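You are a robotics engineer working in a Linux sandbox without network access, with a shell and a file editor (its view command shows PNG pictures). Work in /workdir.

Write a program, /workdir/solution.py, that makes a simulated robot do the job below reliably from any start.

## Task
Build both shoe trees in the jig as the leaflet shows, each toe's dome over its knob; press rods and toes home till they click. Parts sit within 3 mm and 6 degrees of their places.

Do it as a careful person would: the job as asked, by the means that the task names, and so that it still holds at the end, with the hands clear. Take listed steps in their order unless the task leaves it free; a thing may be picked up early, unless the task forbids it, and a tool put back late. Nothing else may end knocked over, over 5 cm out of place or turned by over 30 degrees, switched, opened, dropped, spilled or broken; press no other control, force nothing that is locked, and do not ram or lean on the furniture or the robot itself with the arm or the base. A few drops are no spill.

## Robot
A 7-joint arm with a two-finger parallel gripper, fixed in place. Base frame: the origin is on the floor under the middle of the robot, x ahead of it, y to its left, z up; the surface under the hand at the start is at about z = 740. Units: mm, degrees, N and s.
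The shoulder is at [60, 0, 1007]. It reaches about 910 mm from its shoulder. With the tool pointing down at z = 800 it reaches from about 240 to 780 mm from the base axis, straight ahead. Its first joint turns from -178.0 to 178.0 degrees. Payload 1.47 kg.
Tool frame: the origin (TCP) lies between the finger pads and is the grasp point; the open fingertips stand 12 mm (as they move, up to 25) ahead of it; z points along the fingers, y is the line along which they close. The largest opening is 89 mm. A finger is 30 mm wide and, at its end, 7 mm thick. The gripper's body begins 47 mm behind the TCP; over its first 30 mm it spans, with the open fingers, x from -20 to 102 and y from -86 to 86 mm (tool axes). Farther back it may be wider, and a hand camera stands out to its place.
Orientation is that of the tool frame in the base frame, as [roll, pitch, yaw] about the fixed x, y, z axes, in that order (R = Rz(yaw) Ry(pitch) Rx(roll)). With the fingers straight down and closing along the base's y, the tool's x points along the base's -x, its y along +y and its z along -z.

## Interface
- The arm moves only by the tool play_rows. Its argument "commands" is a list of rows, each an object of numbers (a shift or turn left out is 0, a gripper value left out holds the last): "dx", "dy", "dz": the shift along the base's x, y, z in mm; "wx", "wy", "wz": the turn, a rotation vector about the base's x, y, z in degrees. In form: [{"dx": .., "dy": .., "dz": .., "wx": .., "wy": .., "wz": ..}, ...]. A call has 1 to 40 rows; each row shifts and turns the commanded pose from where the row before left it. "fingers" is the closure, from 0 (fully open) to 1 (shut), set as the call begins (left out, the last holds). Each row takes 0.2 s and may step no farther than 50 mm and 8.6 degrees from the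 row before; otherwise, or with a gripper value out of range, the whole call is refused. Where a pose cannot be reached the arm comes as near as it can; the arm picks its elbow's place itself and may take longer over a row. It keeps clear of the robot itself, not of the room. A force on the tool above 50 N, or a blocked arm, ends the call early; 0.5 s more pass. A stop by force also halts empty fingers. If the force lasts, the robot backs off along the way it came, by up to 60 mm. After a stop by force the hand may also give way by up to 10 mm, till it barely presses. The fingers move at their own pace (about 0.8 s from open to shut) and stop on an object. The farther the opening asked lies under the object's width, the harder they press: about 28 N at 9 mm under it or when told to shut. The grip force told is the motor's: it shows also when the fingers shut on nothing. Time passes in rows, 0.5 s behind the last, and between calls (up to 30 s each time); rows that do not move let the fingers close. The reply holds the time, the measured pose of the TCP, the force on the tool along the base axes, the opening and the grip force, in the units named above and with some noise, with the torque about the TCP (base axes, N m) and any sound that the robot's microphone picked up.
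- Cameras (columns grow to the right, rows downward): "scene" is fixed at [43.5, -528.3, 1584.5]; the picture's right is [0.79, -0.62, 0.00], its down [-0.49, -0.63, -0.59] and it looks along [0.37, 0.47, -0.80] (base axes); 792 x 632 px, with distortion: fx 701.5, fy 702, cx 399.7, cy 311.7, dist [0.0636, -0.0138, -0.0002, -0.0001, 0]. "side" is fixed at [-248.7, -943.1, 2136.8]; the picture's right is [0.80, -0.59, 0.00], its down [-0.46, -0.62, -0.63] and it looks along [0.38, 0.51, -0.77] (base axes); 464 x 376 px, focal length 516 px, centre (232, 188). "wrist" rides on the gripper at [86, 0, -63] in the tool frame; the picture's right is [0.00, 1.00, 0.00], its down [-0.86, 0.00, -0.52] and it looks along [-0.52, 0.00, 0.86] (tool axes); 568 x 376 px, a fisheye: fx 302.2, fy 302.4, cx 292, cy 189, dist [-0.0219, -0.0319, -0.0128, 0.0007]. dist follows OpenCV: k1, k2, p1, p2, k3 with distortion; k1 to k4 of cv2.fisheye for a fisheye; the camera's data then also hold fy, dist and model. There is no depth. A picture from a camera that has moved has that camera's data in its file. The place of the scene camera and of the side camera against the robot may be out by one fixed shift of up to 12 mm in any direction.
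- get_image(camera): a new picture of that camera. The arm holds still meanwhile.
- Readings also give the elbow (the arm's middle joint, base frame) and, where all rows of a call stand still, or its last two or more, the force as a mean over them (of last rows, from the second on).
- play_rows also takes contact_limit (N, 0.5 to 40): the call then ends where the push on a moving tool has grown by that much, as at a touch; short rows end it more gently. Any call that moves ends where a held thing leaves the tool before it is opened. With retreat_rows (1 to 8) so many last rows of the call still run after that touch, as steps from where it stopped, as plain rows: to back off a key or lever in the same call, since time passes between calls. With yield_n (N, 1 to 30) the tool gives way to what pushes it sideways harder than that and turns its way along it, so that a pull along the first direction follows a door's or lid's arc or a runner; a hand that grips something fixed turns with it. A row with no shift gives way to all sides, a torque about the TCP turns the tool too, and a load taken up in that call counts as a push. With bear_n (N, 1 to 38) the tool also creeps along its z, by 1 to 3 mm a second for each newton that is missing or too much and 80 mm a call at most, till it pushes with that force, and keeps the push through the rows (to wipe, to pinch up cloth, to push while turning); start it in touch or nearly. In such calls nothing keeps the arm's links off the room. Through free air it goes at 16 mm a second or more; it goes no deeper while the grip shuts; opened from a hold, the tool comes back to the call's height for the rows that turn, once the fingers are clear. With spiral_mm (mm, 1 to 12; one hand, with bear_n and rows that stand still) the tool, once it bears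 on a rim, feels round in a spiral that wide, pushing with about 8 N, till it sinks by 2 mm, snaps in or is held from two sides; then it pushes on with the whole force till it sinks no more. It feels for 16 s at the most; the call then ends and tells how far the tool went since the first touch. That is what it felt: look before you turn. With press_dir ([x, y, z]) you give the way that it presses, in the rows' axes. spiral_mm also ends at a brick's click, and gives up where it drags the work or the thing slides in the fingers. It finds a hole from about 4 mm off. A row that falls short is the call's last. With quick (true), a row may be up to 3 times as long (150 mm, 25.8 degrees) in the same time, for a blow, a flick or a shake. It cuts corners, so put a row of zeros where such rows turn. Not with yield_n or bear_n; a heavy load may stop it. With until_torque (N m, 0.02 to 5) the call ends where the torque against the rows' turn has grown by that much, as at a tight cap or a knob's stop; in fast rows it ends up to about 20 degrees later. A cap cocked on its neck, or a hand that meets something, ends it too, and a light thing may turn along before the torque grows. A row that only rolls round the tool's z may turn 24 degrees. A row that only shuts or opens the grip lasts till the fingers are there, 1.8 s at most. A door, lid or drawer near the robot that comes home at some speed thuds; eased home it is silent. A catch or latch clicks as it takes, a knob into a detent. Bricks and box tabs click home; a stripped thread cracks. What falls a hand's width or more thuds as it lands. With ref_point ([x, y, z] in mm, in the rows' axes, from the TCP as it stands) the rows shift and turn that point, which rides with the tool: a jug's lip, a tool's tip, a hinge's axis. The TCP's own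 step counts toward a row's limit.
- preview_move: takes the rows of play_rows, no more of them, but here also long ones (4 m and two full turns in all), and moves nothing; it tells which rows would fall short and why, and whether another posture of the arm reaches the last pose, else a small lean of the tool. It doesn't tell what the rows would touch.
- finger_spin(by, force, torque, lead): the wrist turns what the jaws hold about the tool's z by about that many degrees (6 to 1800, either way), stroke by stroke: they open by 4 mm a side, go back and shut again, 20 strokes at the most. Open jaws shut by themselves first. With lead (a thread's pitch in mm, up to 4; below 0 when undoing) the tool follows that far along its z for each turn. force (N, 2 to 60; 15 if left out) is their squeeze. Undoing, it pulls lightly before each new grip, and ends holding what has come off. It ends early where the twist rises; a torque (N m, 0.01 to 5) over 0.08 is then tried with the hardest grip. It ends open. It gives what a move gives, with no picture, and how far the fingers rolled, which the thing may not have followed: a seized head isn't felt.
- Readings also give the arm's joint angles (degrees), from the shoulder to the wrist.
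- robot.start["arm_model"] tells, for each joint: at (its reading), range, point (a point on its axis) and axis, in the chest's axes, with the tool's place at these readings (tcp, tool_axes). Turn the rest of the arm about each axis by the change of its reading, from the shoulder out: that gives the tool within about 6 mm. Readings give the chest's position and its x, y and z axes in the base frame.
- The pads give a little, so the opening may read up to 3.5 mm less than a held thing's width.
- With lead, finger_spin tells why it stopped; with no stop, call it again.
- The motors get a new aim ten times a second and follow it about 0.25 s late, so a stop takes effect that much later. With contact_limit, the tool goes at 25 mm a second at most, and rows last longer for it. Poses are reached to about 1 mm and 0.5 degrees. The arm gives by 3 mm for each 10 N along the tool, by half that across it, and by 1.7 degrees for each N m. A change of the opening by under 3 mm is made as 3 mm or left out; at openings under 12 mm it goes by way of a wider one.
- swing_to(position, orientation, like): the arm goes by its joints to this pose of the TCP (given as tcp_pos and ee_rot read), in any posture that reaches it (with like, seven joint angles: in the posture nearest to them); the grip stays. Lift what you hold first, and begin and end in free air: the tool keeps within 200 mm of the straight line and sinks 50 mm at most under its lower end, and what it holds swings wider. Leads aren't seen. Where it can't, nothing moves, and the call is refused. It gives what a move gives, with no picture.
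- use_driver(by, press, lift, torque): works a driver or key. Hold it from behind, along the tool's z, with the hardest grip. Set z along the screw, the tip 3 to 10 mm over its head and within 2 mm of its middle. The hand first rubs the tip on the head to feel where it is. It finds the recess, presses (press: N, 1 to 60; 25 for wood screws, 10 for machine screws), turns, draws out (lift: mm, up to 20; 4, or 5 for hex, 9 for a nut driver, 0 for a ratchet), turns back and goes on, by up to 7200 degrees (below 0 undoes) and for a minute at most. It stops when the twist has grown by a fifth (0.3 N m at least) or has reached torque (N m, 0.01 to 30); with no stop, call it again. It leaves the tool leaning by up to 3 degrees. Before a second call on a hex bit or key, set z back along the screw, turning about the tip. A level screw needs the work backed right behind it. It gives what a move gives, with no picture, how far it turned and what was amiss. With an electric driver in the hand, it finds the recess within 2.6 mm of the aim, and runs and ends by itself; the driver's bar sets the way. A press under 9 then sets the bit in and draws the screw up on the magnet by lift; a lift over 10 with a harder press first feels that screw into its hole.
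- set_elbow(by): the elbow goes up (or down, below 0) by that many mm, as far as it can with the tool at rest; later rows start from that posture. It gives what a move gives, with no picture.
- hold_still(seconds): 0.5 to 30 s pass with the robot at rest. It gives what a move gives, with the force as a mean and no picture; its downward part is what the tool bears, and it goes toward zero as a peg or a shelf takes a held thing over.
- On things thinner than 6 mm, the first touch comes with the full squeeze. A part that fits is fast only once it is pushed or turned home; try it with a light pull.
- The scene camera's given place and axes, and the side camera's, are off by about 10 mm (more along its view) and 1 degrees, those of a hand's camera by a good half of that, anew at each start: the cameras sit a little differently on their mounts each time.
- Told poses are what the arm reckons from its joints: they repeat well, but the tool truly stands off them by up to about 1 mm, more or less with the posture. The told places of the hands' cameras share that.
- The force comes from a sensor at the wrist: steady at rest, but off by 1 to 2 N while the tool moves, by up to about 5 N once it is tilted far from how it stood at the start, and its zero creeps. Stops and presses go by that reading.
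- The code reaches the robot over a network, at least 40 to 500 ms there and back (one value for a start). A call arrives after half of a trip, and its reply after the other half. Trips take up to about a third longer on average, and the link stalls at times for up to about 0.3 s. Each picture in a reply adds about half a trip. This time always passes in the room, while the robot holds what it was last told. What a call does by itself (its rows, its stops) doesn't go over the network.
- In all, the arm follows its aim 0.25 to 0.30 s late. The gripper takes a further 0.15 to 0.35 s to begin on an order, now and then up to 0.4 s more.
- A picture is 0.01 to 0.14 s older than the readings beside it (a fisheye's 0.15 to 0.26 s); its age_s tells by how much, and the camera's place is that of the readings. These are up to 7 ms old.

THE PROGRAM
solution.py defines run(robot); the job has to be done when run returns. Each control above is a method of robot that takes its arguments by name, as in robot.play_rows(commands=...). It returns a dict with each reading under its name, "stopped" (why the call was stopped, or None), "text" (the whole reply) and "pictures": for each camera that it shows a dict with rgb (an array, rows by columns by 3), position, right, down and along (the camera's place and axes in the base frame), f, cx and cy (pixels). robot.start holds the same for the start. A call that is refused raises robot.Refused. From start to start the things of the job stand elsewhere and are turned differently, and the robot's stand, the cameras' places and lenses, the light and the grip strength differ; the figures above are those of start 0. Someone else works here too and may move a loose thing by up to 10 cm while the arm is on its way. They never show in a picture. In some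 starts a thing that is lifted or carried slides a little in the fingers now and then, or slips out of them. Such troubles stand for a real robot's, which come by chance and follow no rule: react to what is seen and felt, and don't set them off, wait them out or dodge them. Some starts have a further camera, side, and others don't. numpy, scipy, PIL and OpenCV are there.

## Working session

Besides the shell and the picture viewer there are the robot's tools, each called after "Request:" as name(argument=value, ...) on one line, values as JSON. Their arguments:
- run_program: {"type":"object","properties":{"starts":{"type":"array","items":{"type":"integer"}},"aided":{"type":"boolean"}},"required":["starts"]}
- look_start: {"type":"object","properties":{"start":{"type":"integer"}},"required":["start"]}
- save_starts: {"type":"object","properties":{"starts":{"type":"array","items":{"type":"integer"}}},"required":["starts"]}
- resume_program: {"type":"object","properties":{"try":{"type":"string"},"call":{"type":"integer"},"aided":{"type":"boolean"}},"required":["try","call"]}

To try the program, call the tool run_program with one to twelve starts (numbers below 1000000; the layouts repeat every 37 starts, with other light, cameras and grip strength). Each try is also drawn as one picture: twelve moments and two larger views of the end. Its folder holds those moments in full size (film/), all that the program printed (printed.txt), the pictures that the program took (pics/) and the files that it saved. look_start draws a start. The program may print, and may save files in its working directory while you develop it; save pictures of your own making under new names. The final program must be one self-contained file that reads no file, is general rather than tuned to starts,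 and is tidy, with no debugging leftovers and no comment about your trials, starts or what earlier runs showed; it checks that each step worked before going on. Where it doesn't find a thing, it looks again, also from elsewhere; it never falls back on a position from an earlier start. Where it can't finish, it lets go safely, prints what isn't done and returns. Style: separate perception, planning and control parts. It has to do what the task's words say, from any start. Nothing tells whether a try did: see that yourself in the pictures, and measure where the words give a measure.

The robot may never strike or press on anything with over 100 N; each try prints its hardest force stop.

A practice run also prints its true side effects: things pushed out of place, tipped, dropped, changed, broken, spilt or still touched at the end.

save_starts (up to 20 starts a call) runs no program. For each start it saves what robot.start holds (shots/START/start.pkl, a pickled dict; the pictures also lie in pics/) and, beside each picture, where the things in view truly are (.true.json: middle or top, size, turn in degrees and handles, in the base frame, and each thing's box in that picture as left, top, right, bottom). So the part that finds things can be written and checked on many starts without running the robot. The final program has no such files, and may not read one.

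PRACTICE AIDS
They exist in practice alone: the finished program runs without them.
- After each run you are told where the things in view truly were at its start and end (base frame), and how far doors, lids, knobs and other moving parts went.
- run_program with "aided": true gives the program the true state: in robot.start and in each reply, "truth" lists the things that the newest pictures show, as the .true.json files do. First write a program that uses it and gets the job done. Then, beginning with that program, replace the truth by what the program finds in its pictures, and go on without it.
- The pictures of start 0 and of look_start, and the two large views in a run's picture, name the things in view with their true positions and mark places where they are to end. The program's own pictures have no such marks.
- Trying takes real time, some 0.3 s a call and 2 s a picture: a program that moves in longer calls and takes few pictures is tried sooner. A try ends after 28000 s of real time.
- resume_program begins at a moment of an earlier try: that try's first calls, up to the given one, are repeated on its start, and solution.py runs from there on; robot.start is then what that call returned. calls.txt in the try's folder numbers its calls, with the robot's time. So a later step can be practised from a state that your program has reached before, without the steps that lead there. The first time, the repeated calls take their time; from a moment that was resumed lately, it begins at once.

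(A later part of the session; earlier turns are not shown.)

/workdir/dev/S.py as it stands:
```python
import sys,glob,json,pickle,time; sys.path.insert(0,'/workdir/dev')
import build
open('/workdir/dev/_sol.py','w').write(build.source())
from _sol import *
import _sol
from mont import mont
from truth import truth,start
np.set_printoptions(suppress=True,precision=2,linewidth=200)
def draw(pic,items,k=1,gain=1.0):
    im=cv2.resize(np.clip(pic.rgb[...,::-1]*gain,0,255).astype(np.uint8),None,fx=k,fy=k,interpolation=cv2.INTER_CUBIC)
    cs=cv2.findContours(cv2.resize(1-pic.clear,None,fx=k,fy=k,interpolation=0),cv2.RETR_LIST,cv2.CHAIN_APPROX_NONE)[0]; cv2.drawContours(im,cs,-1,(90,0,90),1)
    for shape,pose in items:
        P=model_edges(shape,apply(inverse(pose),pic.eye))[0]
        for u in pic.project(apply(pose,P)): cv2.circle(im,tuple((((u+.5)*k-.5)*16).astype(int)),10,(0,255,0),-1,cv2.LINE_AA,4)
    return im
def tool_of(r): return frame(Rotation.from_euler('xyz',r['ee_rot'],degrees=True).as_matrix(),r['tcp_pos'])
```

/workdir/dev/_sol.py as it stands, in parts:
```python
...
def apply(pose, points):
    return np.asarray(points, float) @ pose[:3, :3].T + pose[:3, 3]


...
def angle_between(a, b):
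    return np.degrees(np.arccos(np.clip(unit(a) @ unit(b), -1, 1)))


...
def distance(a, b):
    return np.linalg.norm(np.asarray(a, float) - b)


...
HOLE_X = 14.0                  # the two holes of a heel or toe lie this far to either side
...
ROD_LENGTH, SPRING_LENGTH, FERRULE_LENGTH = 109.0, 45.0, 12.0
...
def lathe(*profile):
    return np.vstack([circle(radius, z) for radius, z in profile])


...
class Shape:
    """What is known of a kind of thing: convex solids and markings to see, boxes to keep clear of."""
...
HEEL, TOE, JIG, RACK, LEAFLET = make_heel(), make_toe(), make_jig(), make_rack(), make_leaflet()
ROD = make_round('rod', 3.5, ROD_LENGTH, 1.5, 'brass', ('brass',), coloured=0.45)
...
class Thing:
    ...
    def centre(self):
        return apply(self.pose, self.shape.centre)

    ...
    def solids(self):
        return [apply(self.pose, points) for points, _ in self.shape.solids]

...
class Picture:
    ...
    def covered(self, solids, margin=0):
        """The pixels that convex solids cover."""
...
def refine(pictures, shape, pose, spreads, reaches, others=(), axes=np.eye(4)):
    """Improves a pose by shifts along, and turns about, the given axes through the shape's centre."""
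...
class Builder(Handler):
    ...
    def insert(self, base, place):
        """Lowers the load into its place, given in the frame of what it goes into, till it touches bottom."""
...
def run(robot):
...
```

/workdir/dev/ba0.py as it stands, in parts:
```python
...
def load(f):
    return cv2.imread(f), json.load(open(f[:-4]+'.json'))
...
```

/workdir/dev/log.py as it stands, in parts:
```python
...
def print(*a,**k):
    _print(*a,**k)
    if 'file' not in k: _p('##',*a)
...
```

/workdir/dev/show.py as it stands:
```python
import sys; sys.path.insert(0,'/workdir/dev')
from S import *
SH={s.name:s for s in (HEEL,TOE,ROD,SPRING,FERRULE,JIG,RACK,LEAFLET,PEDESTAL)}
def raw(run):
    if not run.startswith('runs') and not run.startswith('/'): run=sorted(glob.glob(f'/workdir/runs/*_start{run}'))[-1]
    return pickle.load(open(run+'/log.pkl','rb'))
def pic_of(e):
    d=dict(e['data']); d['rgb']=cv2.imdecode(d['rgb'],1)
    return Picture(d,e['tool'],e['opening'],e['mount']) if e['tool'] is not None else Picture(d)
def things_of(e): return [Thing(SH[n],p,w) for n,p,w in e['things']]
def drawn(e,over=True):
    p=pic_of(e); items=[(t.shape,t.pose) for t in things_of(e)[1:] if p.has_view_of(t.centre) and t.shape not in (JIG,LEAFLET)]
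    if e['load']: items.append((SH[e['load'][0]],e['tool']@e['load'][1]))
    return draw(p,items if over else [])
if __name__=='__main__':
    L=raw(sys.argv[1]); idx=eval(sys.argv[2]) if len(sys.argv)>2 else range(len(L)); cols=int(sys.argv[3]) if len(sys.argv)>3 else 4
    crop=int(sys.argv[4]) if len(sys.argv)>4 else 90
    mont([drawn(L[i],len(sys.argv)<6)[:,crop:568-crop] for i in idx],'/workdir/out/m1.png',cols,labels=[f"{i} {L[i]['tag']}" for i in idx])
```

```bash
cd /workdir && sed -n '95,290p' src/c_see.py
```

```text
        inside = (columns >= 0) & (columns < image.shape[1]) & (rows >= 0) & (rows < image.shape[0])
        return np.where(inside, image[rows * inside, columns * inside], outside)

    def shows(self, points):
        return self.sample(self.clear, self.project(points)) > 0

    def has_view_of(self, point):
        return bool(self.shows(point)) and angle_between(point - self.eye, self.pose[:3, 2]) < 48

    def mask(self, *colours):
        if self._masks is None:
            self._masks = colour_masks(self.rgb)
        return np.any([self._masks[colour] for colour in colours], axis=0)


def relief(image):
    """How far each pixel stands out from the median around it; warm light on the table, which looks grey, does not."""
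    levels = np.clip(128 + 128 * (image - np.median(image)), 0, 255).astype(np.uint8)
    return (levels.astype(np.float32) - cv2.medianBlur(levels, 61)) / 128


def colour_masks(rgb):
    """Sorts pixels by their colour against the table top, the bluest large surface; that takes out the light's tint."""
    logs = np.log(cv2.GaussianBlur(rgb, (0, 0), 0.9) + 4)
    red, blue, light = logs[..., 0] - logs[..., 1], logs[..., 2] - logs[..., 1], logs.mean(2)
    lit = light >= min(3.8, np.median(light))
    bluest = lit & (np.abs(blue - red - np.percentile((blue - red)[lit], 93)) < 0.08)
    red, blue, level = red - np.median(red[bluest]), blue - np.median(blue[bluest]), np.median(light[bluest])
    table = (np.hypot(red, blue) < 0.09) & (light > level - 0.6)
    weight = cv2.blur(table.astype(np.float32), (61, 61))
    around = (cv2.blur(light * table, (61, 61)) + 0.02 * level) / (weight + 0.02)
    ruddy = red > 0.19 - 0.55 * blue
    dark = (light < around - 0.42) & (np.hypot(red - 0.08, blue + 0.08) < 0.2)
    warm = (red > 0.2) & (blue < -0.3)
    streaks = warm & (cv2.morphologyEx(warm.astype(np.uint8), cv2.MORPH_OPEN, np.ones((7, 7), np.uint8)) == 0)
    grey = ~table & ~dark & (np.hypot(red - 0.15, blue + 0.15) < 0.14)
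    return dict(table=table & ~dark, dark=dark, grey=grey,
                green=(red < -0.08) & (blue < -0.09) & (red + blue < -0.27),
                wood=ruddy & (red > 0.33) & (red < 0.4 - 1.1 * blue),
                beige=~ruddy & warm & (blue > -0.68),
                brass=~ruddy & (red > 0.1) & ((blue <= -0.68) | streaks),        # blur pales a thin rod
                steel=grey & (np.sqrt(relief(red) ** 2 + relief(blue) ** 2 + relief(light / 3) ** 2) > 0.07))


# ---- Fitting a shape to the edges in pictures ----------------------------------------

# For each cue, the weights of log red, green and blue in a measure that falls across its outline.
CUES = dict(wood=(1, -1, 0), green=(-1, 1, 0), beige=(0.6, 0.2, -0.8), brass=(0, 0.6, -0.6),
            paper=(0.8, 0, -0.5), dark=(-0.15, -0.15, -0.15), any=(0, 0, 0))


def rim_of(points, eye):
    """The corners of a convex solid that make its outline as seen from the eye, in order."""
    ahead = unit(points.mean(0) - eye)
    right = unit(np.cross(ahead, X if abs(ahead[0]) < 0.7 else Y))
    rays = points - eye
    flat = np.c_[rays @ right, rays @ np.cross(ahead, right)] / np.maximum(rays @ ahead, 1.0)[:, None]
    return points[cv2.convexHull(np.float32(flat * 1000), returnPoints=False).ravel()]


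def along_loop(corners, step=None, count=None):
    """Evenly spaced points on a closed outline, with its direction at each."""
    sides = np.roll(corners, -1, 0) - corners
    ends = np.cumsum(np.linalg.norm(sides, axis=1) + 1e-9)
    count = count or max(8, int(ends[-1] / step))
    at = (np.arange(count) + 0.5) * ends[-1] / count
    side = np.searchsorted(ends, at)
    direction = unit(sides[side])
    return corners[side] + sides[side] - direction * (ends[side] - at)[:, None], direction


def behind(points, rim, eye):
    """Which of the points lie, as seen from the eye, inside the outline given by a rim."""
    planes = unit(np.cross(rim - eye, np.roll(rim, -1, 0) - eye))
    planes *= np.sign(planes @ (rim.mean(0) - eye))[:, None]
    return (unit(points - eye) @ planes.T).min(1) > -0.006


def model_edges(shape, eye):
    """Points on the edges that show from the eye, each edge's direction, a point inside it, and its cue."""
    step = max(0.012 * distance(eye, shape.centre), 1.0)
    rims = [rim_of(points, eye) for points, _ in shape.solids]
    found = []
    for k, (solid, cue) in enumerate(shape.solids):
        points, directions = along_loop(rims[k], step)
        keep = np.ones(len(points), bool)
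        for other in set(range(len(rims))) - {k}:
            if other > 0 or shape is HEEL:
                keep &= ~behind(points, rims[other], eye)
        found.append((points[keep], directions[keep], solid.mean(0), cue))
    for marking in shape.markings:
        middle = marking.corners.mean(0)
        if unit(eye - middle) @ marking.normal > 0.3:
            found.append((*along_loop(marking.corners, step * 0.7), middle, marking.cue))
    return [np.vstack([np.broadcast_to(CUES[part[3]] if k == 3 else part[k], part[0].shape) for part in found])
            for k in range(4)]


def find_edges(picture, pixels, normals, cues, reach):
    """Looks along each normal for the edge that suits the cue: its offset in pixels, and whether there is one."""
    steps = np.arange(-reach - 3, reach + 3.01, 0.5)
    grid = (pixels[:, None] + normals[:, None] * steps[None, :, None]).astype(np.float32)
    across = (normals[:, None, ::-1] * (1, -1)).astype(np.float32)
    colours = sum(cv2.remap(picture.rgb, grid + k * across, None, cv2.INTER_LINEAR, borderMode=cv2.BORDER_REPLICATE)
                  for k in (-1, 0, 1)) / 3
    slope = np.linalg.norm(gaussian_filter1d(colours, 1.5, axis=1, order=1), axis=2)
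    logs = np.log(gaussian_filter1d(colours, 1.0, axis=1) + 6)
    change = logs[:, 2:-10] - logs[:, 10:-2]
    fall = np.where(cues.any(1)[:, None], np.einsum('nsc,nc->ns', change, cues), np.abs(change).mean(2) / 2)
    inner = slope[:, 6:-6]
    peaks = (inner >= slope[:, 5:-7]) & (inner >= slope[:, 7:-5]) & (fall > 0.05)
    merit = peaks * np.sqrt(inner) * np.minimum(fall, 0.25) * (1 - 0.5 * (steps[6:-6] / reach) ** 2)
    best, rows = merit.argmax(1) + 6, np.arange(len(pixels))
    left, top, right = slope[rows, best - 1], slope[rows, best], slope[rows, best + 1]
    offsets = steps[best] + 0.5 * np.clip(0.5 * (left - right) / (left - 2 * top + right - 1e-9), -1, 1)
    return offsets, (merit.max(1) > 0) & (picture.sample(picture.clear, pixels + normals * offsets[:, None]) > 0)


@dataclass
class Match:
    """The edges of one shape found in one picture."""
    points: np.ndarray
    pixels: np.ndarray
    normals: np.ndarray
    sought: int


def blocked(eye, points, things):
    """Which points are hidden from the eye by the boxes of things."""
    hidden = np.zeros(len(points), bool)
    for pose, half in (box for thing in things for box in thing.boxes):
        start, ends = apply(inverse(pose), eye), apply(inverse(pose), points)
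        crossings = (np.array([-half, half])[:, None] - start) / (ends - start + 1e-9)
        enter, leave = crossings.min(0).max(1), crossings.max(0).min(1)
        hidden |= (enter < leave) & (enter < 1) & (leave > 0)
    return hidden


def match_edges(picture, shape, in_camera, reach, others=()):
    points, directions, insides, cues = model_edges(shape, inverse(in_camera)[:3, 3])
    pixels, ahead, inside = (picture.lens.project(apply(in_camera, p))
                             for p in (points, points + 0.2 * directions, insides))
    normals = unit((ahead - pixels)[:, ::-1] * (1, -1))
    normals *= np.where(np.sum(normals * (pixels - inside), 1) < 0, -1, 1)[:, None]
    seen = np.all([picture.sample(picture.clear, pixels + k * normals) > 0 for k in (-2, 0, 2)], axis=0)
    seen &= ~blocked(picture.eye, apply(picture.pose @ in_camera, points), others)
    points, pixels, normals, cues = points[seen], pixels[seen], normals[seen], cues[seen]
    if not seen.any():
        return Match(points, pixels, normals, 0)
    offsets, found = find_edges(picture, pixels, normals, cues, reach)
    return Match(points[found], (pixels + normals * offsets[:, None])[found], normals[found], len(points))


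@dataclass
class Fit:
    values: np.ndarray
    support: float             # the share of the edges in view that were found where they should be
    edges: int                 # how many edge points those are
    sought: int                # and how many were in view


def fit_edges(pictures, shape, in_cameras, spreads, reaches, start=None, others=()):
    """Finds the parameters that lay a shape on its edges in each picture.

    in_cameras(values) gives the shape's pose in each camera; spreads tells how far each value may be from 0.
    One more value is fitted along with them: by how many pixels blur makes outlines look wider.
    """
    spreads = np.r_[spreads, 0.4]
    values = np.zeros(len(spreads)) if start is None else np.r_[start, 0]

    def misses(at):
        offsets = [np.sum((picture.lens.project(apply(pose, match.points)) - match.pixels) * match.normals, 1)
                   for picture, pose, match in zip(pictures, in_cameras(at), matches)]
        return at[-1] + np.concatenate(offsets)

    for reach in reaches:
        matches = [match_edges(picture, shape, pose, reach, others)
                   for picture, pose in zip(pictures, in_cameras(values))]
        miss = misses(values)
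        slopes = np.array([(misses(values + 0.01 * step) - miss) / 0.01 for step in np.eye(len(values))]).T
        step = np.zeros(len(values))
        for scale in np.geomspace(reach / 2, max(0.5, reach / 6), 5):
            weights = 1 / (1 + ((miss + slopes @ step) / scale) ** 2) / max(1.0, reach / 4) ** 2
            firmness = slopes.T @ (slopes * weights[:, None]) + np.diag(spreads ** -2.0)
            step = -np.linalg.solve(firmness, slopes.T @ (weights * miss) + values / spreads ** 2)
        values = np.r_[(values + step)[:-1], np.clip(values[-1] + step[-1], -1, 1)]
    good, sought = float(np.sum(1 / (1 + (misses(values) / 1.5) ** 4))), sum(match.sought for match in matches)
    return Fit(values, good / max(1, sought), int(good), sought)


def coiling(picture, pose, others=()):
    """How clearly, from 0 to 1, a picture shows the stripes of a spring's coils at a pose."""
    centre, axis = pose[:3, 3], pose[:3, 2]
    across = unit(np.cross(axis, centre - picture.eye))
    points = centre + np.arange(-18, 18, 0.4)[:, None] * axis + np.linspace(-4.5, 4.5, 5)[:, None, None] * across
    light = np.log(cv2.remap(picture.rgb, np.float32(picture.project(points)), None, cv2.INTER_LINEAR).mean(2) + 20)
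```

View /workdir/out/m1.png

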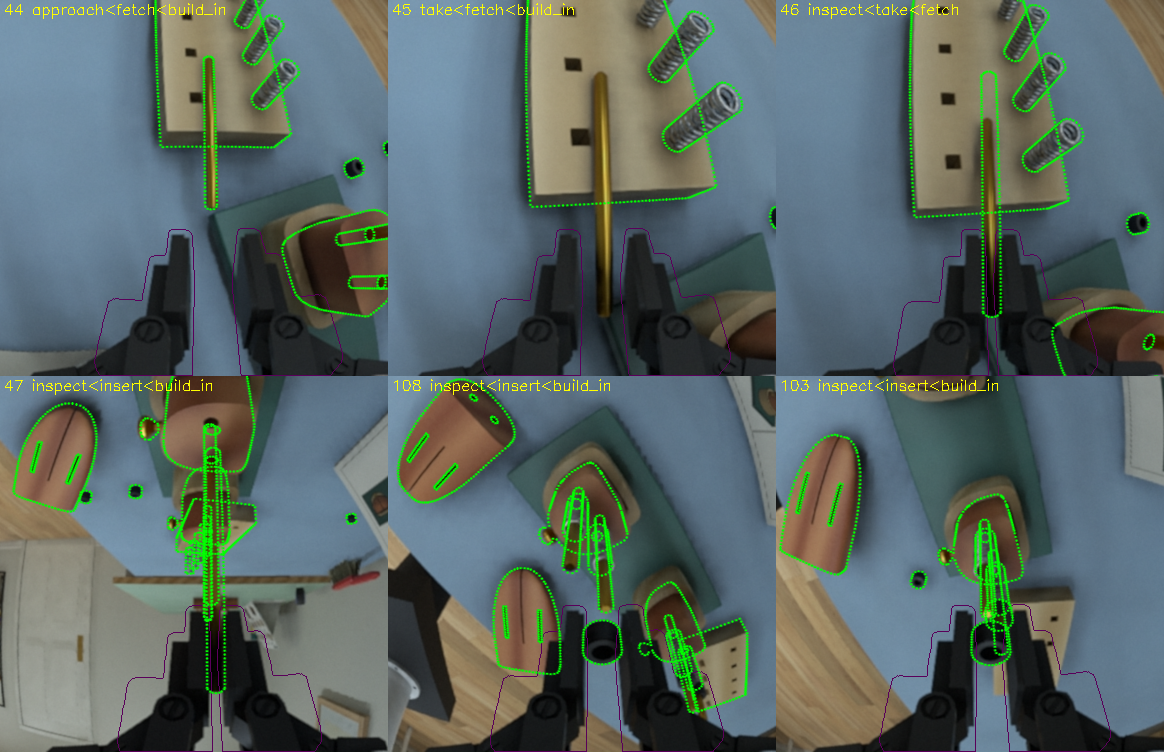

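```bash
cd /workdir && grep -n "^def refine" -A16 src/c_see.py; sed -n 137,141p src/b_things.py; cat > /tmp/t6.py <<'EOF'
import sys; sys.path.insert(0,'/workdir/dev')
from show import *
from multiprocessing import Pool
np.set_printoptions(suppress=True,precision=1,linewidth=200)
def collect(run):
    L=pickle.load(open(run,'rb')); out=[]
    for i,e in enumerate(L):
        if e['tag'].startswith('inspect<insert') and e['truth'] and e['load']: out.append((run.split('/')[-2],i,e))
    return out
if __name__=='__main__':
    runs=sorted(glob.glob('/workdir/runs/0[34]*/log.pkl'))
    D=[x for r in Pool(4).map(collect,runs) for x in r]
    pickle.dump(D,open('/tmp/ins.pkl','wb')); print(len(D),len({d[0] for d in D}))
    from collections import Counter; print(Counter(d[2]['load'][0] for d in D))
EOF
python3 /tmp/t6.py; nproc; grep -h "inspect<[a-z_]* rod" runs/0[34]*/trace.txt | awk '{k=$3; s=$(NF-1); b=int(s*10)/10; c[k" "b]++} END{for(k in c) print k,c[k]}' | sort
```

```text
297:def refine(pictures, shape, pose, spreads, reaches, others=(), axes=np.eye(4)):
298-    """Improves a pose by shifts along, and turns about, the given axes through the shape's centre."""
299-    pivot = frame(axes[:3, :3], apply(pose, shape.centre))
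300-    rest = inverse(pivot) @ pose
301-    to_cameras = [inverse(picture.pose) @ pivot for picture in pictures]
302-    fit = fit_edges(pictures, shape, lambda values: [to_camera @ nudge(values) @ rest for to_camera in to_cameras],
303-                    spreads, reaches, others=others)
304-    pose = pivot @ nudge(fit.values) @ rest
305-    if shape.round and np.abs(apply(pose, shape.points) - apply(shape.settled(pose), shape.points)).max() < 2.5:
306-        pose = shape.settled(pose)
307-    if shape is SPRING:        # its outline is ragged, so its coils count too
308-        beside = [other for other in others if distance(other.centre[:2], pose[:2, 3]) > 5]
309-        fit.support += 0.5 * (1 - fit.support) * np.mean([coiling(picture, pose, beside) for picture in pictures])
310-    return pose, fit
311-
312-
313-def calibrate(pictures, jig_pose, mount_error):
--
420:def refine_leaflet(pictures, pose):
421-    return refine(pictures, LEAFLET, pose, (30, 30, 0.3, 0.1, 0.1, 30), (8, 6, 3, 2))[0]
422-
423-
424-def overlap(thing, other):
425-    """Whether either thing has its middle inside the other."""
426-    return any(np.all((low <= point) & (point <= high))
427-               for a, b in ((thing, other), (other, thing))
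428-               for point in [apply(inverse(a.pose), b.centre)] for low, high in a.shape.boxes)
429-
430-
431-def patches_of(picture, shapes, solids, outline, level):
432-    """The patches within an outline that have the shapes' colour and about their size, and are none of the solids."""
433-    colours = picture.mask(*shapes[0].colours) & (picture.clear > 0) & ~picture.covered(solids, 2)
434-    for patch in blobs(colours, 12):
435-        middle = np.argwhere(patch)[:, ::-1].mean(0)
436-        spot = picture.on_level(middle, level + 15)
    body = lathe((radius - bevel, -half), (radius, bevel - half), (radius, half - bevel), (radius - bevel, half))
    steady = {'upright': 0, 'lying': 1} if half < 4 * radius else {'lying': 0}
    return Shape(name, [(body, cue)], [((-radius, -radius, -half), (radius, radius, half))], [], colours,
                 {'upright': np.eye(4), 'lying': turn(X, 90)}, steady, round=True, **looks)

846 52
Counter({'ferrule': 228, 'rod': 214, 'spring': 203, 'heel': 103, 'toe': 98})
2
inspect<insert 0.2 2
inspect<insert 0.3 1
inspect<insert 0.4 1
inspect<insert 0.5 18
inspect<insert 0.6 26
inspect<insert 0.7 94
inspect<insert 0.8 167
inspect<insert 0.9 279
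inspect<insert 1 4
inspect<put_down 1 4
inspect<take 0.3 2
inspect<take 0.4 2
inspect<take 0.6 4
inspect<take 0.7 4
inspect<take 0.8 68
inspect<take 0.9 494
inspect<take 1 8
```

```bash
cd /workdir && grep "inspect<[a-z_]* rod" runs/0[34]*/trace.txt | awk '$(NF-1)<0.56 || ($3=="inspect<take" && $(NF-1)<0.8)' | cut -c6-130; cat > /tmp/t7.py <<'EOF'
import sys; sys.path.insert(0,'/workdir/dev')
from show import *
np.set_printoptions(suppress=True,precision=1,linewidth=200)
D=pickle.load(open('/tmp/ins.pkl','rb'))
TOP=29+ROD_LENGTH/2
def tops(length):
    stub=lathe((3.5,TOP-length),(3.5,TOP-1.5),(2,TOP))
    return Shape('tops',[(stub+x*X,'brass') for x in (-HOLE_X,HOLE_X)],[])
TOPS=tops(24)
R=[]
for run,i,e in D:
    if e['load'][0] not in('spring','ferrule'): continue
    tr=e['truth']; T=tr['things'] if isinstance(tr,dict) else tr
    K=things_of(e); sh=SH[e['load'][0]]; lp=e['tool']@e['load'][1]
    heel=min([k for k in K if k.shape is HEEL],key=lambda k:distance(k.centre[:2],lp[:2,3]))
    x=min((-HOLE_X,HOLE_X),key=lambda x:distance(apply(heel.pose,(x,0,0))[:2],lp[:2,3]))
    rods=[np.array(t['centre']) for t in T if t['name']=='brass rod' and distance(t['centre'][:2],apply(heel.pose,(x,0,0))[:2])<9]
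    if not rods: continue
    p=pic_of(e); p.clear[p.covered(Thing(sh,lp).solids,4)]=0
    others=[k for k in K if k is not heel]
    hp,hf=refine([p],HEEL,heel.pose,(2,2,0.2,0.1,0.1,2),(5,3,2),others)
    used=hp if hf.sought>=55 and hf.support>=0.55 else heel.pose
    tp,tf=refine([p],TOPS,heel.pose,(2,2,0.3,0.1,0.1,2),(12,8,4,2))
    err=[((apply(q,(x,0,TOP))-rods[0])*(1,1,0))@e['tool'][:3,:3] for q in (heel.pose,used,tp)]
    R.append((run,i,sh.name,np.array(err),tf.support,tf.sought,angle_between(e['tool'][:3,2],-Z),tf.values))
pickle.dump(R,open('/tmp/R.pkl','wb'))
for n in('spring','ferrule'):
    E=np.array([r[3] for r in R if r[2]==n and '047_start262' not in r[0] and '041_start249' not in r[0]]); N=np.linalg.norm(E,axis=2)
    print(n,len(E),'mean',E.mean(0)[:,:2].ravel().round(2).tolist(),'sd',E.std(0)[:,:2].ravel().round(2).tolist()); print(np.percentile(N,[50,90,97,100],axis=0))
    print(np.percentile([r[4] for r in R if r[2]==n],[0,3,10,50])*100,np.percentile([r[5] for r in R if r[2]==n],[0,3,10,50]))
for r in R:
    if np.linalg.norm(r[3],axis=1)[1:].max()>2 and not ('262' in r[0] and r[1]>110): print(r[0],r[1],r[2],r[3][:,:2].ravel(),round(r[4],2),r[5],round(r[6]),r[7][[0,1,2,5]])
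EOF
python3 /tmp/t7.py
```

```text
030_start96/trace.txt:186   #29 inspect<insert rod [ 0.  -0.5  0.1 -0.1 -0.   0.  -0.6] 0.53 86
030_start96/trace.txt:186   #29 inspect<insert rod [ 0.  -0.4  0.  -0.2 -0.   0.  -0.6] 0.53 86
034_start99/trace.txt:183   #27 inspect<take rod [-0.1  0.6 -0.1  0.1  0.1  0.  -0.4] 0.75 71
034_start99/trace.txt:183   #27 inspect<take rod [-0.1  0.6 -0.1  0.1  0.1  0.  -0.4] 0.76 71
036_start214/trace.txt:270   #41 inspect<take rod [ 0.  -0.2  0.   0.1 -0.   0.  -0.2] 0.4 35
036_start214/trace.txt:270   #41 inspect<take rod [ 0.  -0.2  0.   0.1 -0.   0.  -0.2] 0.4 35
037_start221/trace.txt:497   #82 inspect<take rod [-0.   0.5  0.  -0.4 -0.   0.  -0.8] 0.61 77
037_start221/trace.txt:497   #82 inspect<take rod [-0.   0.5  0.  -0.4 -0.   0.  -0.8] 0.62 77
041_start251/trace.txt:265   #38 inspect<take rod [ 0.   0.5  0.  -0.1 -0.  -0.  -0.3] 0.6 37
041_start251/trace.txt:265   #38 inspect<take rod [ 0.   0.5  0.  -0.1 -0.  -0.  -0.3] 0.6 36
042_start258/trace.txt:233   #29 inspect<insert rod [-0.   0.3  0.   0.  -0.  -0.  -0.7] 0.55 70
042_start260/trace.txt:192   #29 inspect<insert rod [-0.   0.1 -0.   0.2 -0.   0.  -0.6] 0.54 59
042_start261/trace.txt:145   #23 inspect<take rod [-0.1  0.3 -0.1  0.5  0.   0.  -0.5] 0.78 78
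042_start261/trace.txt:145   #23 inspect<take rod [-0.1  0.3 -0.1  0.5  0.   0.  -0.5] 0.78 78
047_start262/trace.txt:370   #46 inspect<take rod [-0.  -0.5 -0.  -0.1 -0.   0.  -0.5] 0.33 106
047_start262/trace.txt:370   #46 inspect<take rod [-0.1 -0.9 -0.   0.2 -0.  -0.  -1. ] 0.39 106
047_start262/trace.txt:391   #49 inspect<insert rod [ 0.1 -0.7  0.1  0.4 -0.  -0.   0.1] 0.53 107
047_start262/trace.txt:397   #50 inspect<insert rod [ 0.1 -0.6  0.1  0.6  0.  -0.   0.3] 0.26 106
047_start262/trace.txt:397   #50 inspect<insert rod [ 0.  -1.8  0.   0.4 -0.  -0.   0.3] 0.39 108
047_start262/trace.txt:404   #51 inspect<insert rod [ 0.  -0.8  0.1  0.4 -0.  -0.  -0.2] 0.21 106
047_start262/trace.txt:404   #51 inspect<insert rod [ 0.  -1.7  0.   0.1 -0.  -0.   0. ] 0.41 114
spring 199 mean [0.05, 0.14, 0.1, 0.11, 1.59, 0.14] sd [0.64, 0.64, 0.6, 0.65, 0.98, 0.5]
[[0.7 0.6 1.5]
 [1.4 1.4 3. ]
 [1.8 2.1 3.9]
 [3.1 3.1 5.9]]
[12.8 51.3 80.  90.3] [21. 27. 28. 47.]
ferrule 202 mean [0.02, 0.23, 0.17, 0.17, 1.46, 0.13] sd [0.68, 0.7, 0.61, 0.76, 0.78, 0.46]
[[0.7 0.7 1.5]
 [1.6 1.6 2.5]
 [2.4 2.5 3. ]
 [3.  3.  4.2]]
[57.3 72.4 77.8 89.2] [10.  15.  29.7 42.5]
030_start87 49 spring [0.7 0.6 0.7 0.6 2.4 0.4] 0.91 34 1 [-0.7  1.6 -0.  -0.2]
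030_start88 80 ferrule [0.4 0.8 1.3 1.8 1.9 0.2] 0.92 31 0 [-1.3  1.1 -0.   0. ]
030_start89 44 spring [ 0.5 -0.2  0.3 -0.4  2.6 -0. ] 0.64 34 1 [ 1.7 -1.2 -0.   0.1]
030_start89 64 ferrule [-0.2 -0.1  0.2 -0.3  2.5  0.4] 0.78 44 0 [ 0.9 -2.6 -0.   0.2]
030_start89 91 ferrule [-0.6 -0.9  0.2 -0.6  2.2 -0.6] 0.9 94 0 [ 1.  -2.7 -0.  -0.5]
030_start90 51 spring [ 0.7 -0.4 -0.2 -0.4  2.5 -0. ] 0.84 48 0 [ 0.2 -1.9 -0.  -0.1]
030_start91 44 spring [ 1.1 -0.4  1.1 -0.4  2.7  0.4] 0.89 43 0 [ 1.4 -1.2 -0.   0.4]
030_start91 64 ferrule [-0.1 -0.3  0.  -0.5  3.7  0.4] 0.65 42 1 [ 1.4 -3.6 -0.1 -0.4]
030_start91 90 ferrule [ 0.3 -0.5  0.2 -0.3  3.4  0. ] 0.81 96 10 [ 2.8 -1.8 -0.1  0.9]
030_start92 69 ferrule [-0.   0.1 -0.1  0.1  2.2  0.1] 0.85 42 0 [-1.   2.1 -0.1  0.4]
030_start93 44 spring [ 0.   0.1  0.3 -0.9  4.  -1.7] 0.3 45 1 [ 4.4 -0.5 -0.1  0.3]
030_start94 61 spring [ 1.2 -0.7  1.2 -0.8  2.9 -0.6] 0.92 33 0 [ 0.7 -1.5 -0.  -0. ]
030_start94 76 ferrule [0.6 0.2 0.6 0.4 2.2 0.7] 0.88 96 0 [ 0.8 -1.5 -0.   0. ]
030_start94 81 ferrule [0.8 0.  0.8 0.  2.1 0.5] 0.9 39 0 [ 1.1 -0.9 -0.   0. ]
030_start95 63 spring [-0.1  0.5 -0.5  0.2  2.2 -0.3] 0.85 29 0 [-2.   1.1 -0.   0.3]
030_start95 68 spring [ 0.4 -0.1  0.4 -0.5  4.4  0.1] 0.57 35 0 [ 1.8 -3.6 -0.1 -0. ]
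034_start120 52 spring [0.  0.2 0.  0.2 3.5 0.5] 0.89 42 0 [ 3.3 -1.1 -0.1  0.7]
034_start120 69 spring [ 1.4 -0.8  0.9 -0.3  1.6  1.9] 0.13 31 0 [-2.2 -1.6 -0.  -0. ]
034_start120 97 ferrule [0.9 0.5 0.9 0.5 2.1 0.3] 0.89 36 0 [ 1.1 -0.2 -0.   0. ]
034_start120 102 ferrule [-0.6  0.  -0.1  0.1  2.1  0.2] 0.87 31 0 [-1.8  2.1 -0.  -0.1]
034_start98 57 spring [ 0.   0.8 -0.5  0.5  2.9  0.8] 0.88 41 0 [ 0.7 -2.8 -0.1  0.1]
034_start98 87 ferrule [ 0.7 -0.1  0.3 -0.   2.5 -0.1] 0.85 67 0 [-1.5  0.9 -0.   0.1]
036_start214 52 spring [ 0.   0.7 -0.3 -0.   2.1  0.2] 0.95 36 0 [ 1.  -1.9 -0.  -1.5]
036_start217 86 spring [0.9 0.3 0.5 0.3 5.9 0.6] 0.52 35 0 [-1.5 -4.8 -0.1 -0.1]
037_start217 43 spring [-0.5 -1.  -0.1 -0.8  3.  -0.5] 0.87 47 0 [ 1.2 -3.3 -0.1  1.5]
037_start222 43 spring [-1.4  1.7 -1.3  1.8 -0.   0.9] 0.85 63 0 [-0.8  1.4 -0.  -1. ]
037_start222 48 spring [-0.7  2.1 -0.7  2.1  1.7  1.6] 0.97 28 1 [-0.1  2.5 -0.  -0.5]
037_start222 53 spring [ 1.1 -1.   1.2 -0.4  4.2  0. ] 0.91 40 1 [ 0.6 -3.1 -0.   0.9]
037_start222 58 spring [ 0.8 -1.2  0.5 -1.3  2.5 -0.8] 0.85 70 0 [-0.3 -1.7 -0.   0.2]
037_start222 68 ferrule [ 0.  -1.5  0.4 -1.3  2.4 -0.9] 0.93 84 1 [-1.8 -2.2 -0.1 -1.3]
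037_start223 49 spring [ 0.4 -0.4  0.4 -0.5  2.  -0. ] 0.85 68 0 [-0.5 -1.4 -0.   0.8]
037_start223 81 ferrule [ 0.4 -0.5  0.5 -0.1  2.4 -0.2] 0.85 82 0 [-1.1 -1.8 -0.1 -0.5]
037_start223 91 ferrule [ 0.   0.8 -0.4  1.4  2.6  0.6] 0.81 35 0 [ 0.7  2.5 -0.1  0.3]
037_start224 74 ferrule [-0.   0.3  0.4  0.5  2.1  0.2] 0.88 76 1 [-2.1  0.4 -0.1 -0.6]
037_start224 79 ferrule [0.4 0.5 1.5 2.2 0.5 0.5] 0.83 31 0 [ 0.   0.  -0.  -0.1]
037_start224 80 ferrule [1.6 2.1 1.6 2.6 4.2 0.4] 0.85 33 0 [-2.6  1.6 -0.1  0.3]
037_start224 81 ferrule [1.6 2.5 0.4 1.1 2.  0.6] 0.84 31 0 [-1.7 -0.2 -0.   0.7]
037_start224 82 ferrule [0.4 1.1 1.3 2.1 1.4 0.2] 0.8 31 0 [-1.2  0.6 -0.   0.1]
037_start224 83 ferrule [1.4 2.1 1.3 2.3 1.9 0.3] 0.88 33 1 [-1.6 -0.1 -0.   0.5]
037_start224 84 ferrule [1.3 2.2 0.6 1.  2.7 0.6] 0.93 31 0 [-1.9  0.6 -0.   0.4]
037_start224 85 ferrule [0.5 1.  1.5 2.  1.2 0.3] 0.79 31 0 [-0.9  0.4 -0.   0.1]
037_start224 86 ferrule [1.5 2.  1.7 2.2 1.5 0.2] 0.83 31 0 [-1.3 -0.6 -0.   0.6]
037_start225 54 spring [0.7 1.  1.2 1.5 2.8 1.2] 0.92 62 0 [-2.   0.7 -0.  -0.2]
037_start225 79 ferrule [0.4 0.  0.4 0.  2.2 0.3] 0.89 21 20 [-0.7  1.9 -0.   0.4]
037_start227 44 spring [0.5 0.6 0.4 0.8 2.3 0.9] 0.91 41 0 [ 1.7 -0.8 -0.   1.9]
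037_start227 54 spring [ 0.4 -0.7  0.3 -1.1  1.7 -1.1] 0.79 66 0 [-1.   0.9 -0.   0.4]
037_start227 59 spring [0.6 0.5 0.7 0.1 2.1 0.1] 0.83 69 0 [ 1.2 -1.  -0.   0.2]
037_start227 69 ferrule [ 0.5 -1.  -0.1 -0.6  2.6 -1. ] 0.76 35 1 [-1.7  1.1 -0.   0.3]
037_start229 48 spring [1.3 1.1 1.3 1.1 2.7 1.1] 0.89 27 0 [ 0.3  1.4 -0.  -0.2]
037_start230 48 spring [ 1.3 -0.2  1.5  0.3  3.4 -0.1] 0.87 29 0 [-0.4  2.1 -0.   0.2]
037_start231 54 spring [0.1 0.9 0.1 0.9 2.4 0.6] 0.92 39 0 [ 2.3 -0.3 -0.   0.8]
041_start244 80 ferrule [-0.   0.5  0.5  0.4  3.  -0.3] 0.86 34 0 [-2.7  1.1 -0.   0.6]
041_start244 85 ferrule [ 0.9 -0.   0.9  0.1  2.6  0.4] 0.93 30 10 [ 1.3 -1.2 -0.  -0. ]
041_start245 49 spring [0.6 0.4 0.7 0.6 1.9 0.5] 0.87 71 0 [ 0.3 -1.5 -0.  -0.8]
041_start245 54 spring [-0.2  0.9  0.1  0.6  2.5  0.8] 0.85 47 0 [ 2.6 -0.6 -0.   0.9]
041_start245 69 ferrule [0.5 0.7 0.7 0.3 2.8 0.5] 0.85 88 1 [ 1.8 -1.5 -0.  -0.3]
041_start245 79 ferrule [0.3 0.3 0.3 0.3 2.8 0.8] 0.81 92 10 [ 3.2 -0.4 -0.1  2.5]
041_start246 69 ferrule [0.1 0.8 0.2 0.5 2.1 0.3] 0.86 31 0 [-1.7  1.1 -0.   0.2]
041_start247 67 spring [ 1.2 -0.3  1.6 -0.   2.1  0.1] 0.91 65 0 [ 0.7  0.6 -0.  -0.4]
041_start247 72 spring [ 1.5  0.1  1.4  0.1  3.5 -0. ] 0.91 28 0 [ 0.3  2.  -0.  -0.2]
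041_start247 77 spring [1.2 0.1 0.8 0.3 2.6 0.1] 0.87 64 0 [-0.   1.4 -0.   0.4]
041_start247 97 ferrule [-1.1 -0.5 -0.6 -0.5  2.  -0.4] 0.75 41 0 [ 0.8 -3.  -0.  -0.3]
041_start247 102 ferrule [0.7 0.3 0.7 0.2 2.3 0. ] 0.95 26 11 [-0.2  1.6 -0.   0.2]
041_start248 49 spring [2.1 2.3 2.1 2.3 2.6 0.6] 0.9 34 0 [-0.9  0.9 -0.   2.4]
041_start248 50 spring [2.1 2.3 2.1 2.3 4.2 0.9] 0.89 35 0 [-1.3  2.2 -0.   1.6]
041_start248 60 spring [-0.2  0.9 -0.2  0.6  3.1  0.2] 0.92 29 0 [-2.4  2.4 -0.  -0.2]
041_start248 65 ferrule [0.2 1.  1.3 0.5 2.2 0.4] 0.86 76 1 [-1.7  1.1 -0.1  2.1]
041_start248 75 ferrule [ 0.4 -0.5  0.4 -0.5  2.1 -0.3] 0.88 36 0 [ 1.6 -0.6 -0.   0.1]
041_start250 69 ferrule [0.9 1.9 1.  2.2 1.3 0.2] 0.89 31 0 [-1.2  0.9 -0.   0.5]
041_start250 70 ferrule [1.1 2.2 1.2 2.7 1.8 0.5] 0.9 31 1 [-1.1  1.2 -0.   0.5]
041_start251 44 spring [ 0.1 -0.   0.1 -0.   3.2  0.1] 0.89 38 0 [ 2.9 -0.8 -0.1  0.4]
041_start251 54 spring [ 0.4 -1.   0.4 -1.   2.2 -0.2] 0.92 51 10 [ 1.5 -1.2 -0.  -0.9]
041_start251 59 spring [0.1 0.2 1.1 0.7 2.  0.4] 0.86 58 10 [ 1.3 -1.4 -0.  -0.8]
041_start251 74 ferrule [-1.8  1.1 -1.7  1.1  0.2  0.1] 0.9 69 0 [-2.2 -0.4 -0.  -3.7]
041_start251 80 ferrule [0.6 0.7 0.6 0.7 2.2 0.2] 0.91 29 0 [-1.3  1.2 -0.   0. ]
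041_start253 55 spring [ 1.4 -0.5  0.6 -0.   2.5 -0.1] 0.93 63 0 [ 0.6  0.9 -0.  -0.6]
041_start253 60 spring [ 0.6  0.   0.6 -0.4  2.3 -0.1] 0.93 27 0 [-0.1  1.7 -0.   0.1]
041_start253 75 ferrule [ 0.5 -0.5  1.1 -0.5  2.4 -0.4] 0.91 72 0 [ 0.6  1.7 -0.  -0.9]
041_start254 53 spring [ 0.   0.2 -0.2 -0.   2.  -0.4] 0.91 64 1 [-1.1  1.8 -0.  -0.2]
041_start255 49 spring [0.7 0.  0.7 0.  2.1 0.1] 0.91 41 0 [-0.5  1.1 -0.  -0.6]
041_start255 54 spring [0.6 0.8 0.3 0.8 2.  0.5] 0.9 68 0 [-1.5  0.  -0.   0.6]
042_start224 44 spring [ 0.4 -0.4  0.2 -0.1  2.1 -0.1] 0.92 41 0 [ 1.6 -0.7 -0.   1.5]
042_start224 59 spring [-0.6  0.8  0.6  2.6  0.2  0.3] 0.79 27 0 [-0.8  0.4 -0.  -0. ]
042_start224 79 ferrule [ 2.1  0.8  1.1 -0.1  3.2  0.2] 0.92 82 0 [ 0.6 -0.9 -0.  -1.8]
042_start249 53 spring [0.6 0.5 0.5 0.6 3.2 0.8] 0.83 46 0 [ 1.1 -2.5 -0.1  1.2]
042_start249 68 spring [-0.3  0.7  0.2  2.1  1.3  0.8] 0.81 31 0 [ 0.4  1.6 -0.  -0.3]
042_start256 44 spring [ 0.6 -0.5 -0.  -0.2  2.8  0.5] 0.91 44 0 [-1.9 -1.4 -0.  -2.1]
042_start256 49 spring [ 0.8  0.   0.5 -0.2  2.1  0.1] 0.88 71 1 [-0.8 -1.2 -0.  -0.8]
042_start256 64 ferrule [0.8 0.1 0.4 0.1 3.2 0.6] 0.85 39 0 [ 0.2 -2.4 -0.   0.1]
042_start257 62 spring [-0.3 -0.1 -0.7  0.3  3.  -0.9] 0.92 27 0 [-3.1  1.2 -0.   0.6]
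042_start257 72 ferrule [ 0.5  0.3 -0.1  1.   2.5 -0.7] 0.76 31 1 [-2.   0.3 -0.   0.6]
042_start258 44 spring [ 1.7  0.7 -0.   0.1  2.8  0.6] 0.84 37 0 [ 0.4 -1.  -0.   0.5]
042_start258 54 spring [ 0.6 -0.4  0.6 -0.4  3.   0.1] 0.91 38 0 [ 2.1 -1.1 -0.   0.6]
042_start258 64 ferrule [1.7 0.7 1.7 0.7 2.6 0.1] 0.95 31 0 [ 0.8 -0.7 -0.  -0.1]
042_start258 69 ferrule [0.7 1.  0.2 0.4 2.1 0.7] 0.94 74 1 [ 1.6 -0.3 -0.   1.2]
042_start259 75 ferrule [-0.5  0.9 -0.1  1.2  2.4  1.7] 0.85 87 1 [ 0.1 -3.  -0.   0.5]
042_start260 54 spring [ 0.1 -0.7  0.4 -0.8  2.3 -0.2] 0.51 31 0 [ 0.1 -2.2 -0.   0. ]
042_start260 69 ferrule [ 0.5 -0.7  1.1 -0.4  2.4  0.2] 0.9 85 1 [-0.8 -1.8 -0.  -0. ]
042_start261 49 spring [ 0.1 -1.   1.2 -0.4  3.  -0.1] 0.9 73 0 [ 1.1 -2.5 -0.1  1.4]
042_start261 59 spring [ 0.5 -0.1  1.5  1.6  2.5  0.1] 0.85 28 0 [-1.   1.7 -0.  -0.3]
042_start261 80 ferrule [-0.5  0.8 -0.5  0.1  2.7 -0.3] 0.83 37 0 [-3.   1.1 -0.1  0.9]
042_start261 85 ferrule [-0.3  0.6  0.7  0.2  2.1  0.1] 0.89 76 0 [-2.4  0.1 -0.1 -1.5]
042_start263 69 ferrule [ 0.1  0.6  0.4  0.2  2.1 -0.2] 0.81 35 0 [-2.1  0.4 -0.   0.1]
047_start249 44 spring [-0.   0.1  0.1  0.2  3.   0.4] 0.87 47 0 [ 1.3 -2.7 -0.   0.9]
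047_start249 49 spring [0.  0.4 0.1 0.4 2.2 0.3] 0.91 31 0 [ 0.3  2.1 -0.  -0.3]
047_start249 54 spring [ 0.2  0.3 -0.  -0.1  3.1  0.3] 0.54 35 0 [-0.8 -2.8 -0.1 -0.1]
047_start249 74 ferrule [ 0.2  0.3  0.3 -0.2  2.2  0.3] 0.83 41 0 [-0.5 -2.  -0.1  0.2]
047_start262 85 spring [ 2.1  2.3 -0.1  0.2  3.1  0.7] 0.85 38 1 [ 1.8 -0.7 -0.   2.4]
047_start262 103 ferrule [0.3 0.8 1.8 2.  2.6 0.1] 0.84 31 0 [-1.7  1.6 -0.  -0. ]
047_start262 108 ferrule [-2.1 -2.3 -2.1 -2.3  1.2 -0.3] 0.93 74 0 [ 1.3  3.5 -0.   3.5]
047_start262 109 ferrule [-2.1 -2.3 -2.1 -2.3  1.1 -0.4] 0.91 74 0 [ 1.3  3.5 -0.   3.5]
047_start262 110 ferrule [-2.1 -2.3 -2.1 -2.3  1.2 -0.3] 0.91 74 0 [ 1.4  3.6 -0.   3.5]
047_start264 44 spring [0.2 0.5 0.3 0.2 3.9 0. ] 0.9 52 0 [ 3.7 -0.5 -0.1  1.2]
047_start264 59 spring [ 0.6 -0.1  0.6 -0.1  3.9 -0. ] 0.89 40 0 [-1.3  2.7 -0.1 -1.6]
047_start264 64 ferrule [ 0.3  0.4  0.  -0.4  3.8 -0. ] 0.74 42 0 [ 3.2 -1.4 -0.1 -0.6]
047_start264 74 ferrule [ 1.   0.2  1.4  0.3  2.  -0.3] 0.93 64 10 [-1.   0.7 -0.  -0.2]
047_start264 79 ferrule [ 0.6 -0.1  0.6 -0.1  2.4 -0.7] 0.95 27 10 [-1.1  1.5 -0.  -0.2]
047_start265 48 spring [ 0.6 -0.2  0.   0.   2.2  0.2] 0.9 69 0 [-1.4 -1.5 -0.  -1.3]
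047_start265 76 ferrule [0.5 0.9 0.4 1.4 1.6 1.4] 0.93 75 0 [ 1.   0.6 -0.1 -1. ]
047_start265 81 ferrule [0.1 0.3 0.4 1.7 2.  0.5] 0.91 32 0 [ 0.6  1.8 -0.  -0.2]
047_start266 51 spring [ 0.8  0.4 -0.   0.9  2.8  0.6] 0.92 28 0 [ 0.5  1.9 -0.  -0.4]
047_start266 71 ferrule [-0.8 -0.4  0.1 -0.3  2.1 -0.5] 0.87 84 0 [-1.1 -2.8 -0.1 -1.1]
047_start267 70 spring [-0.2  0.7  0.3  0.6  2.7 -0.3] 0.88 30 0 [-1.4  2.5 -0.   0.6]
047_start268 44 spring [-0.2 -0.7 -1.  -1.1  3.2  0.1] 0.42 34 1 [ 1.2 -3.3 -0.  -0. ]
047_start268 54 spring [-1.3 -0.1 -1.1 -0.2  2.3  2.1] 0.21 34 0 [ 0.  -4.2 -0.  -0. ]
047_start268 59 spring [ 0.9 -0.4  0.6 -0.4  2.3 -0.8] 0.9 29 0 [-1.   0.9 -0.   0. ]
047_start268 64 ferrule [ 0.6 -0.3 -0.5 -0.5  2.8 -0.2] 0.87 43 0 [ 0.5 -2.1 -0.  -0.5]
047_start269 69 ferrule [-0.1  0.5  1.7 -0.6  2.1  0.1] 0.91 78 0 [ 1.5 -1.2 -0.  -1.6]
047_start269 79 ferrule [ 0.5 -0.   0.5 -0.   2.7  0.3] 0.95 25 10 [-0.5  2.  -0.  -0.6]
```

```bash
cd /workdir && cat > /tmp/t7.py <<'EOF'
import sys; sys.path.insert(0,'/workdir/dev')
from show import *
np.set_printoptions(suppress=True,precision=2,linewidth=200)
D=pickle.load(open('/tmp/ins.pkl','rb'))
TOP=29+ROD_LENGTH/2
def rods(profile): return [(lathe((3.5,0),*[(r,TOP-d) for r,d in profile])+x*X,'brass') for x in (-HOLE_X,HOLE_X)]
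P1=((3.5,1.5),(2,0)); P2=((3.5,3.5),(3,1.7),(1.8,0.5),(0.5,0)); P3=((3.5,2.5),(2,1))
V={'pair1':Shape('a',rods(P1),[]),'pair2':Shape('a',rods(P2),[]),'comp1':Shape('a',HEEL.solids[:1]+rods(P1),[]),'comp2':Shape('a',HEEL.solids[:1]+rods(P2),[]),'comp3':Shape('a',HEEL.solids[:1]+rods(P3),[])}
C=[]
for run,i,e in D:
    if e['load'][0] not in('spring','ferrule'): continue
    tr=e['truth']; T=tr['things'] if isinstance(tr,dict) else tr
    K=things_of(e); sh=SH[e['load'][0]]; lp=e['tool']@e['load'][1]
    heel=min([k for k in K if k.shape is HEEL],key=lambda k:distance(k.centre[:2],lp[:2,3]))
    x=min((-HOLE_X,HOLE_X),key=lambda x:distance(apply(heel.pose,(x,0,0))[:2],lp[:2,3]))
    rr=[np.array(t['centre']) for t in T if t['name']=='brass rod' and distance(t['centre'][:2],apply(heel.pose,(x,0,0))[:2])<9]
    if not rr or ('047_start262' in run and i>110): continue
    p=pic_of(e); p.clear[p.covered(Thing(sh,lp).solids,4)]=0
    C.append((run,i,e,p,K,heel,x,rr[0]))
def report(name,f):
    E=[];S=[]
    for run,i,e,p,K,heel,x,rod in C:
        q,fit=f(p,K,heel); E.append(((apply(q,(x,0,TOP))-rod)*(1,1,0))@e['tool'][:3,:3]); S.append((fit.support,fit.sought) if fit else (1,1))
    E=np.array(E);S=np.array(S); N=np.linalg.norm(E,axis=1)
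    print(name,'mean',E.mean(0)[:2],'sd',E.std(0)[:2],'pct',np.percentile(N,[50,90,97,100]),'sup',np.percentile(S[:,0],[0,3,10,50]),'n',np.percentile(S[:,1],[0,10,50]))
    return E,S
if __name__=='__main__':
    report('stored',lambda p,K,h:(h.pose,None))
    def old(p,K,h):
        q,f=refine([p],HEEL,h.pose,(2,2,0.2,0.1,0.1,2),(5,3,2),[k for k in K if k is not h]); return (q if f.sought>=55 and f.support>=.55 else h.pose),f
    report('old',old)
    for n,s in V.items():
        report(n,lambda p,K,h:refine([p],s,h.pose,(2,2,0.2,0.1,0.1,2),(10,6,3,2),[k for k in K if k is not h and k.shape is not ROD]))
EOF
python3 /tmp/t7.py
```

```text
stored mean [0.03 0.18] sd [0.69 0.71] pct [0.7  1.52 2.39 3.15] sup [1. 1. 1. 1.] n [1. 1. 1.]
old mean [0.12 0.13] sd [0.64 0.73] pct [0.66 1.49 2.51 3.15] sup [0.66 0.74 0.79 0.88] n [37. 53. 66.]
pair1 mean [0.7  0.12] sd [0.7  0.45] pct [0.9  1.67 2.11 2.74] sup [0.69 0.8  0.85 0.93] n [19. 34. 82.]
pair2 mean [0.37 0.12] sd [0.63 0.45] pct [0.7  1.37 1.71 2.66] sup [0.7  0.8  0.86 0.95] n [19. 34. 80.]
comp1 mean [0.22 0.15] sd [0.68 0.49] pct [0.58 1.31 2.03 4.32] sup [0.67 0.77 0.82 0.9 ] n [ 49.  68. 103.]
comp2 mean [0.18 0.16] sd [0.68 0.49] pct [0.57 1.26 2.   4.37] sup [0.65 0.77 0.84 0.91] n [ 49.  67. 102.]
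comp3 mean [0.19 0.15] sd [0.67 0.48] pct [0.56 1.25 1.84 4.41] sup [0.66 0.77 0.83 0.91] n [ 50.   67.9 102. ]
```

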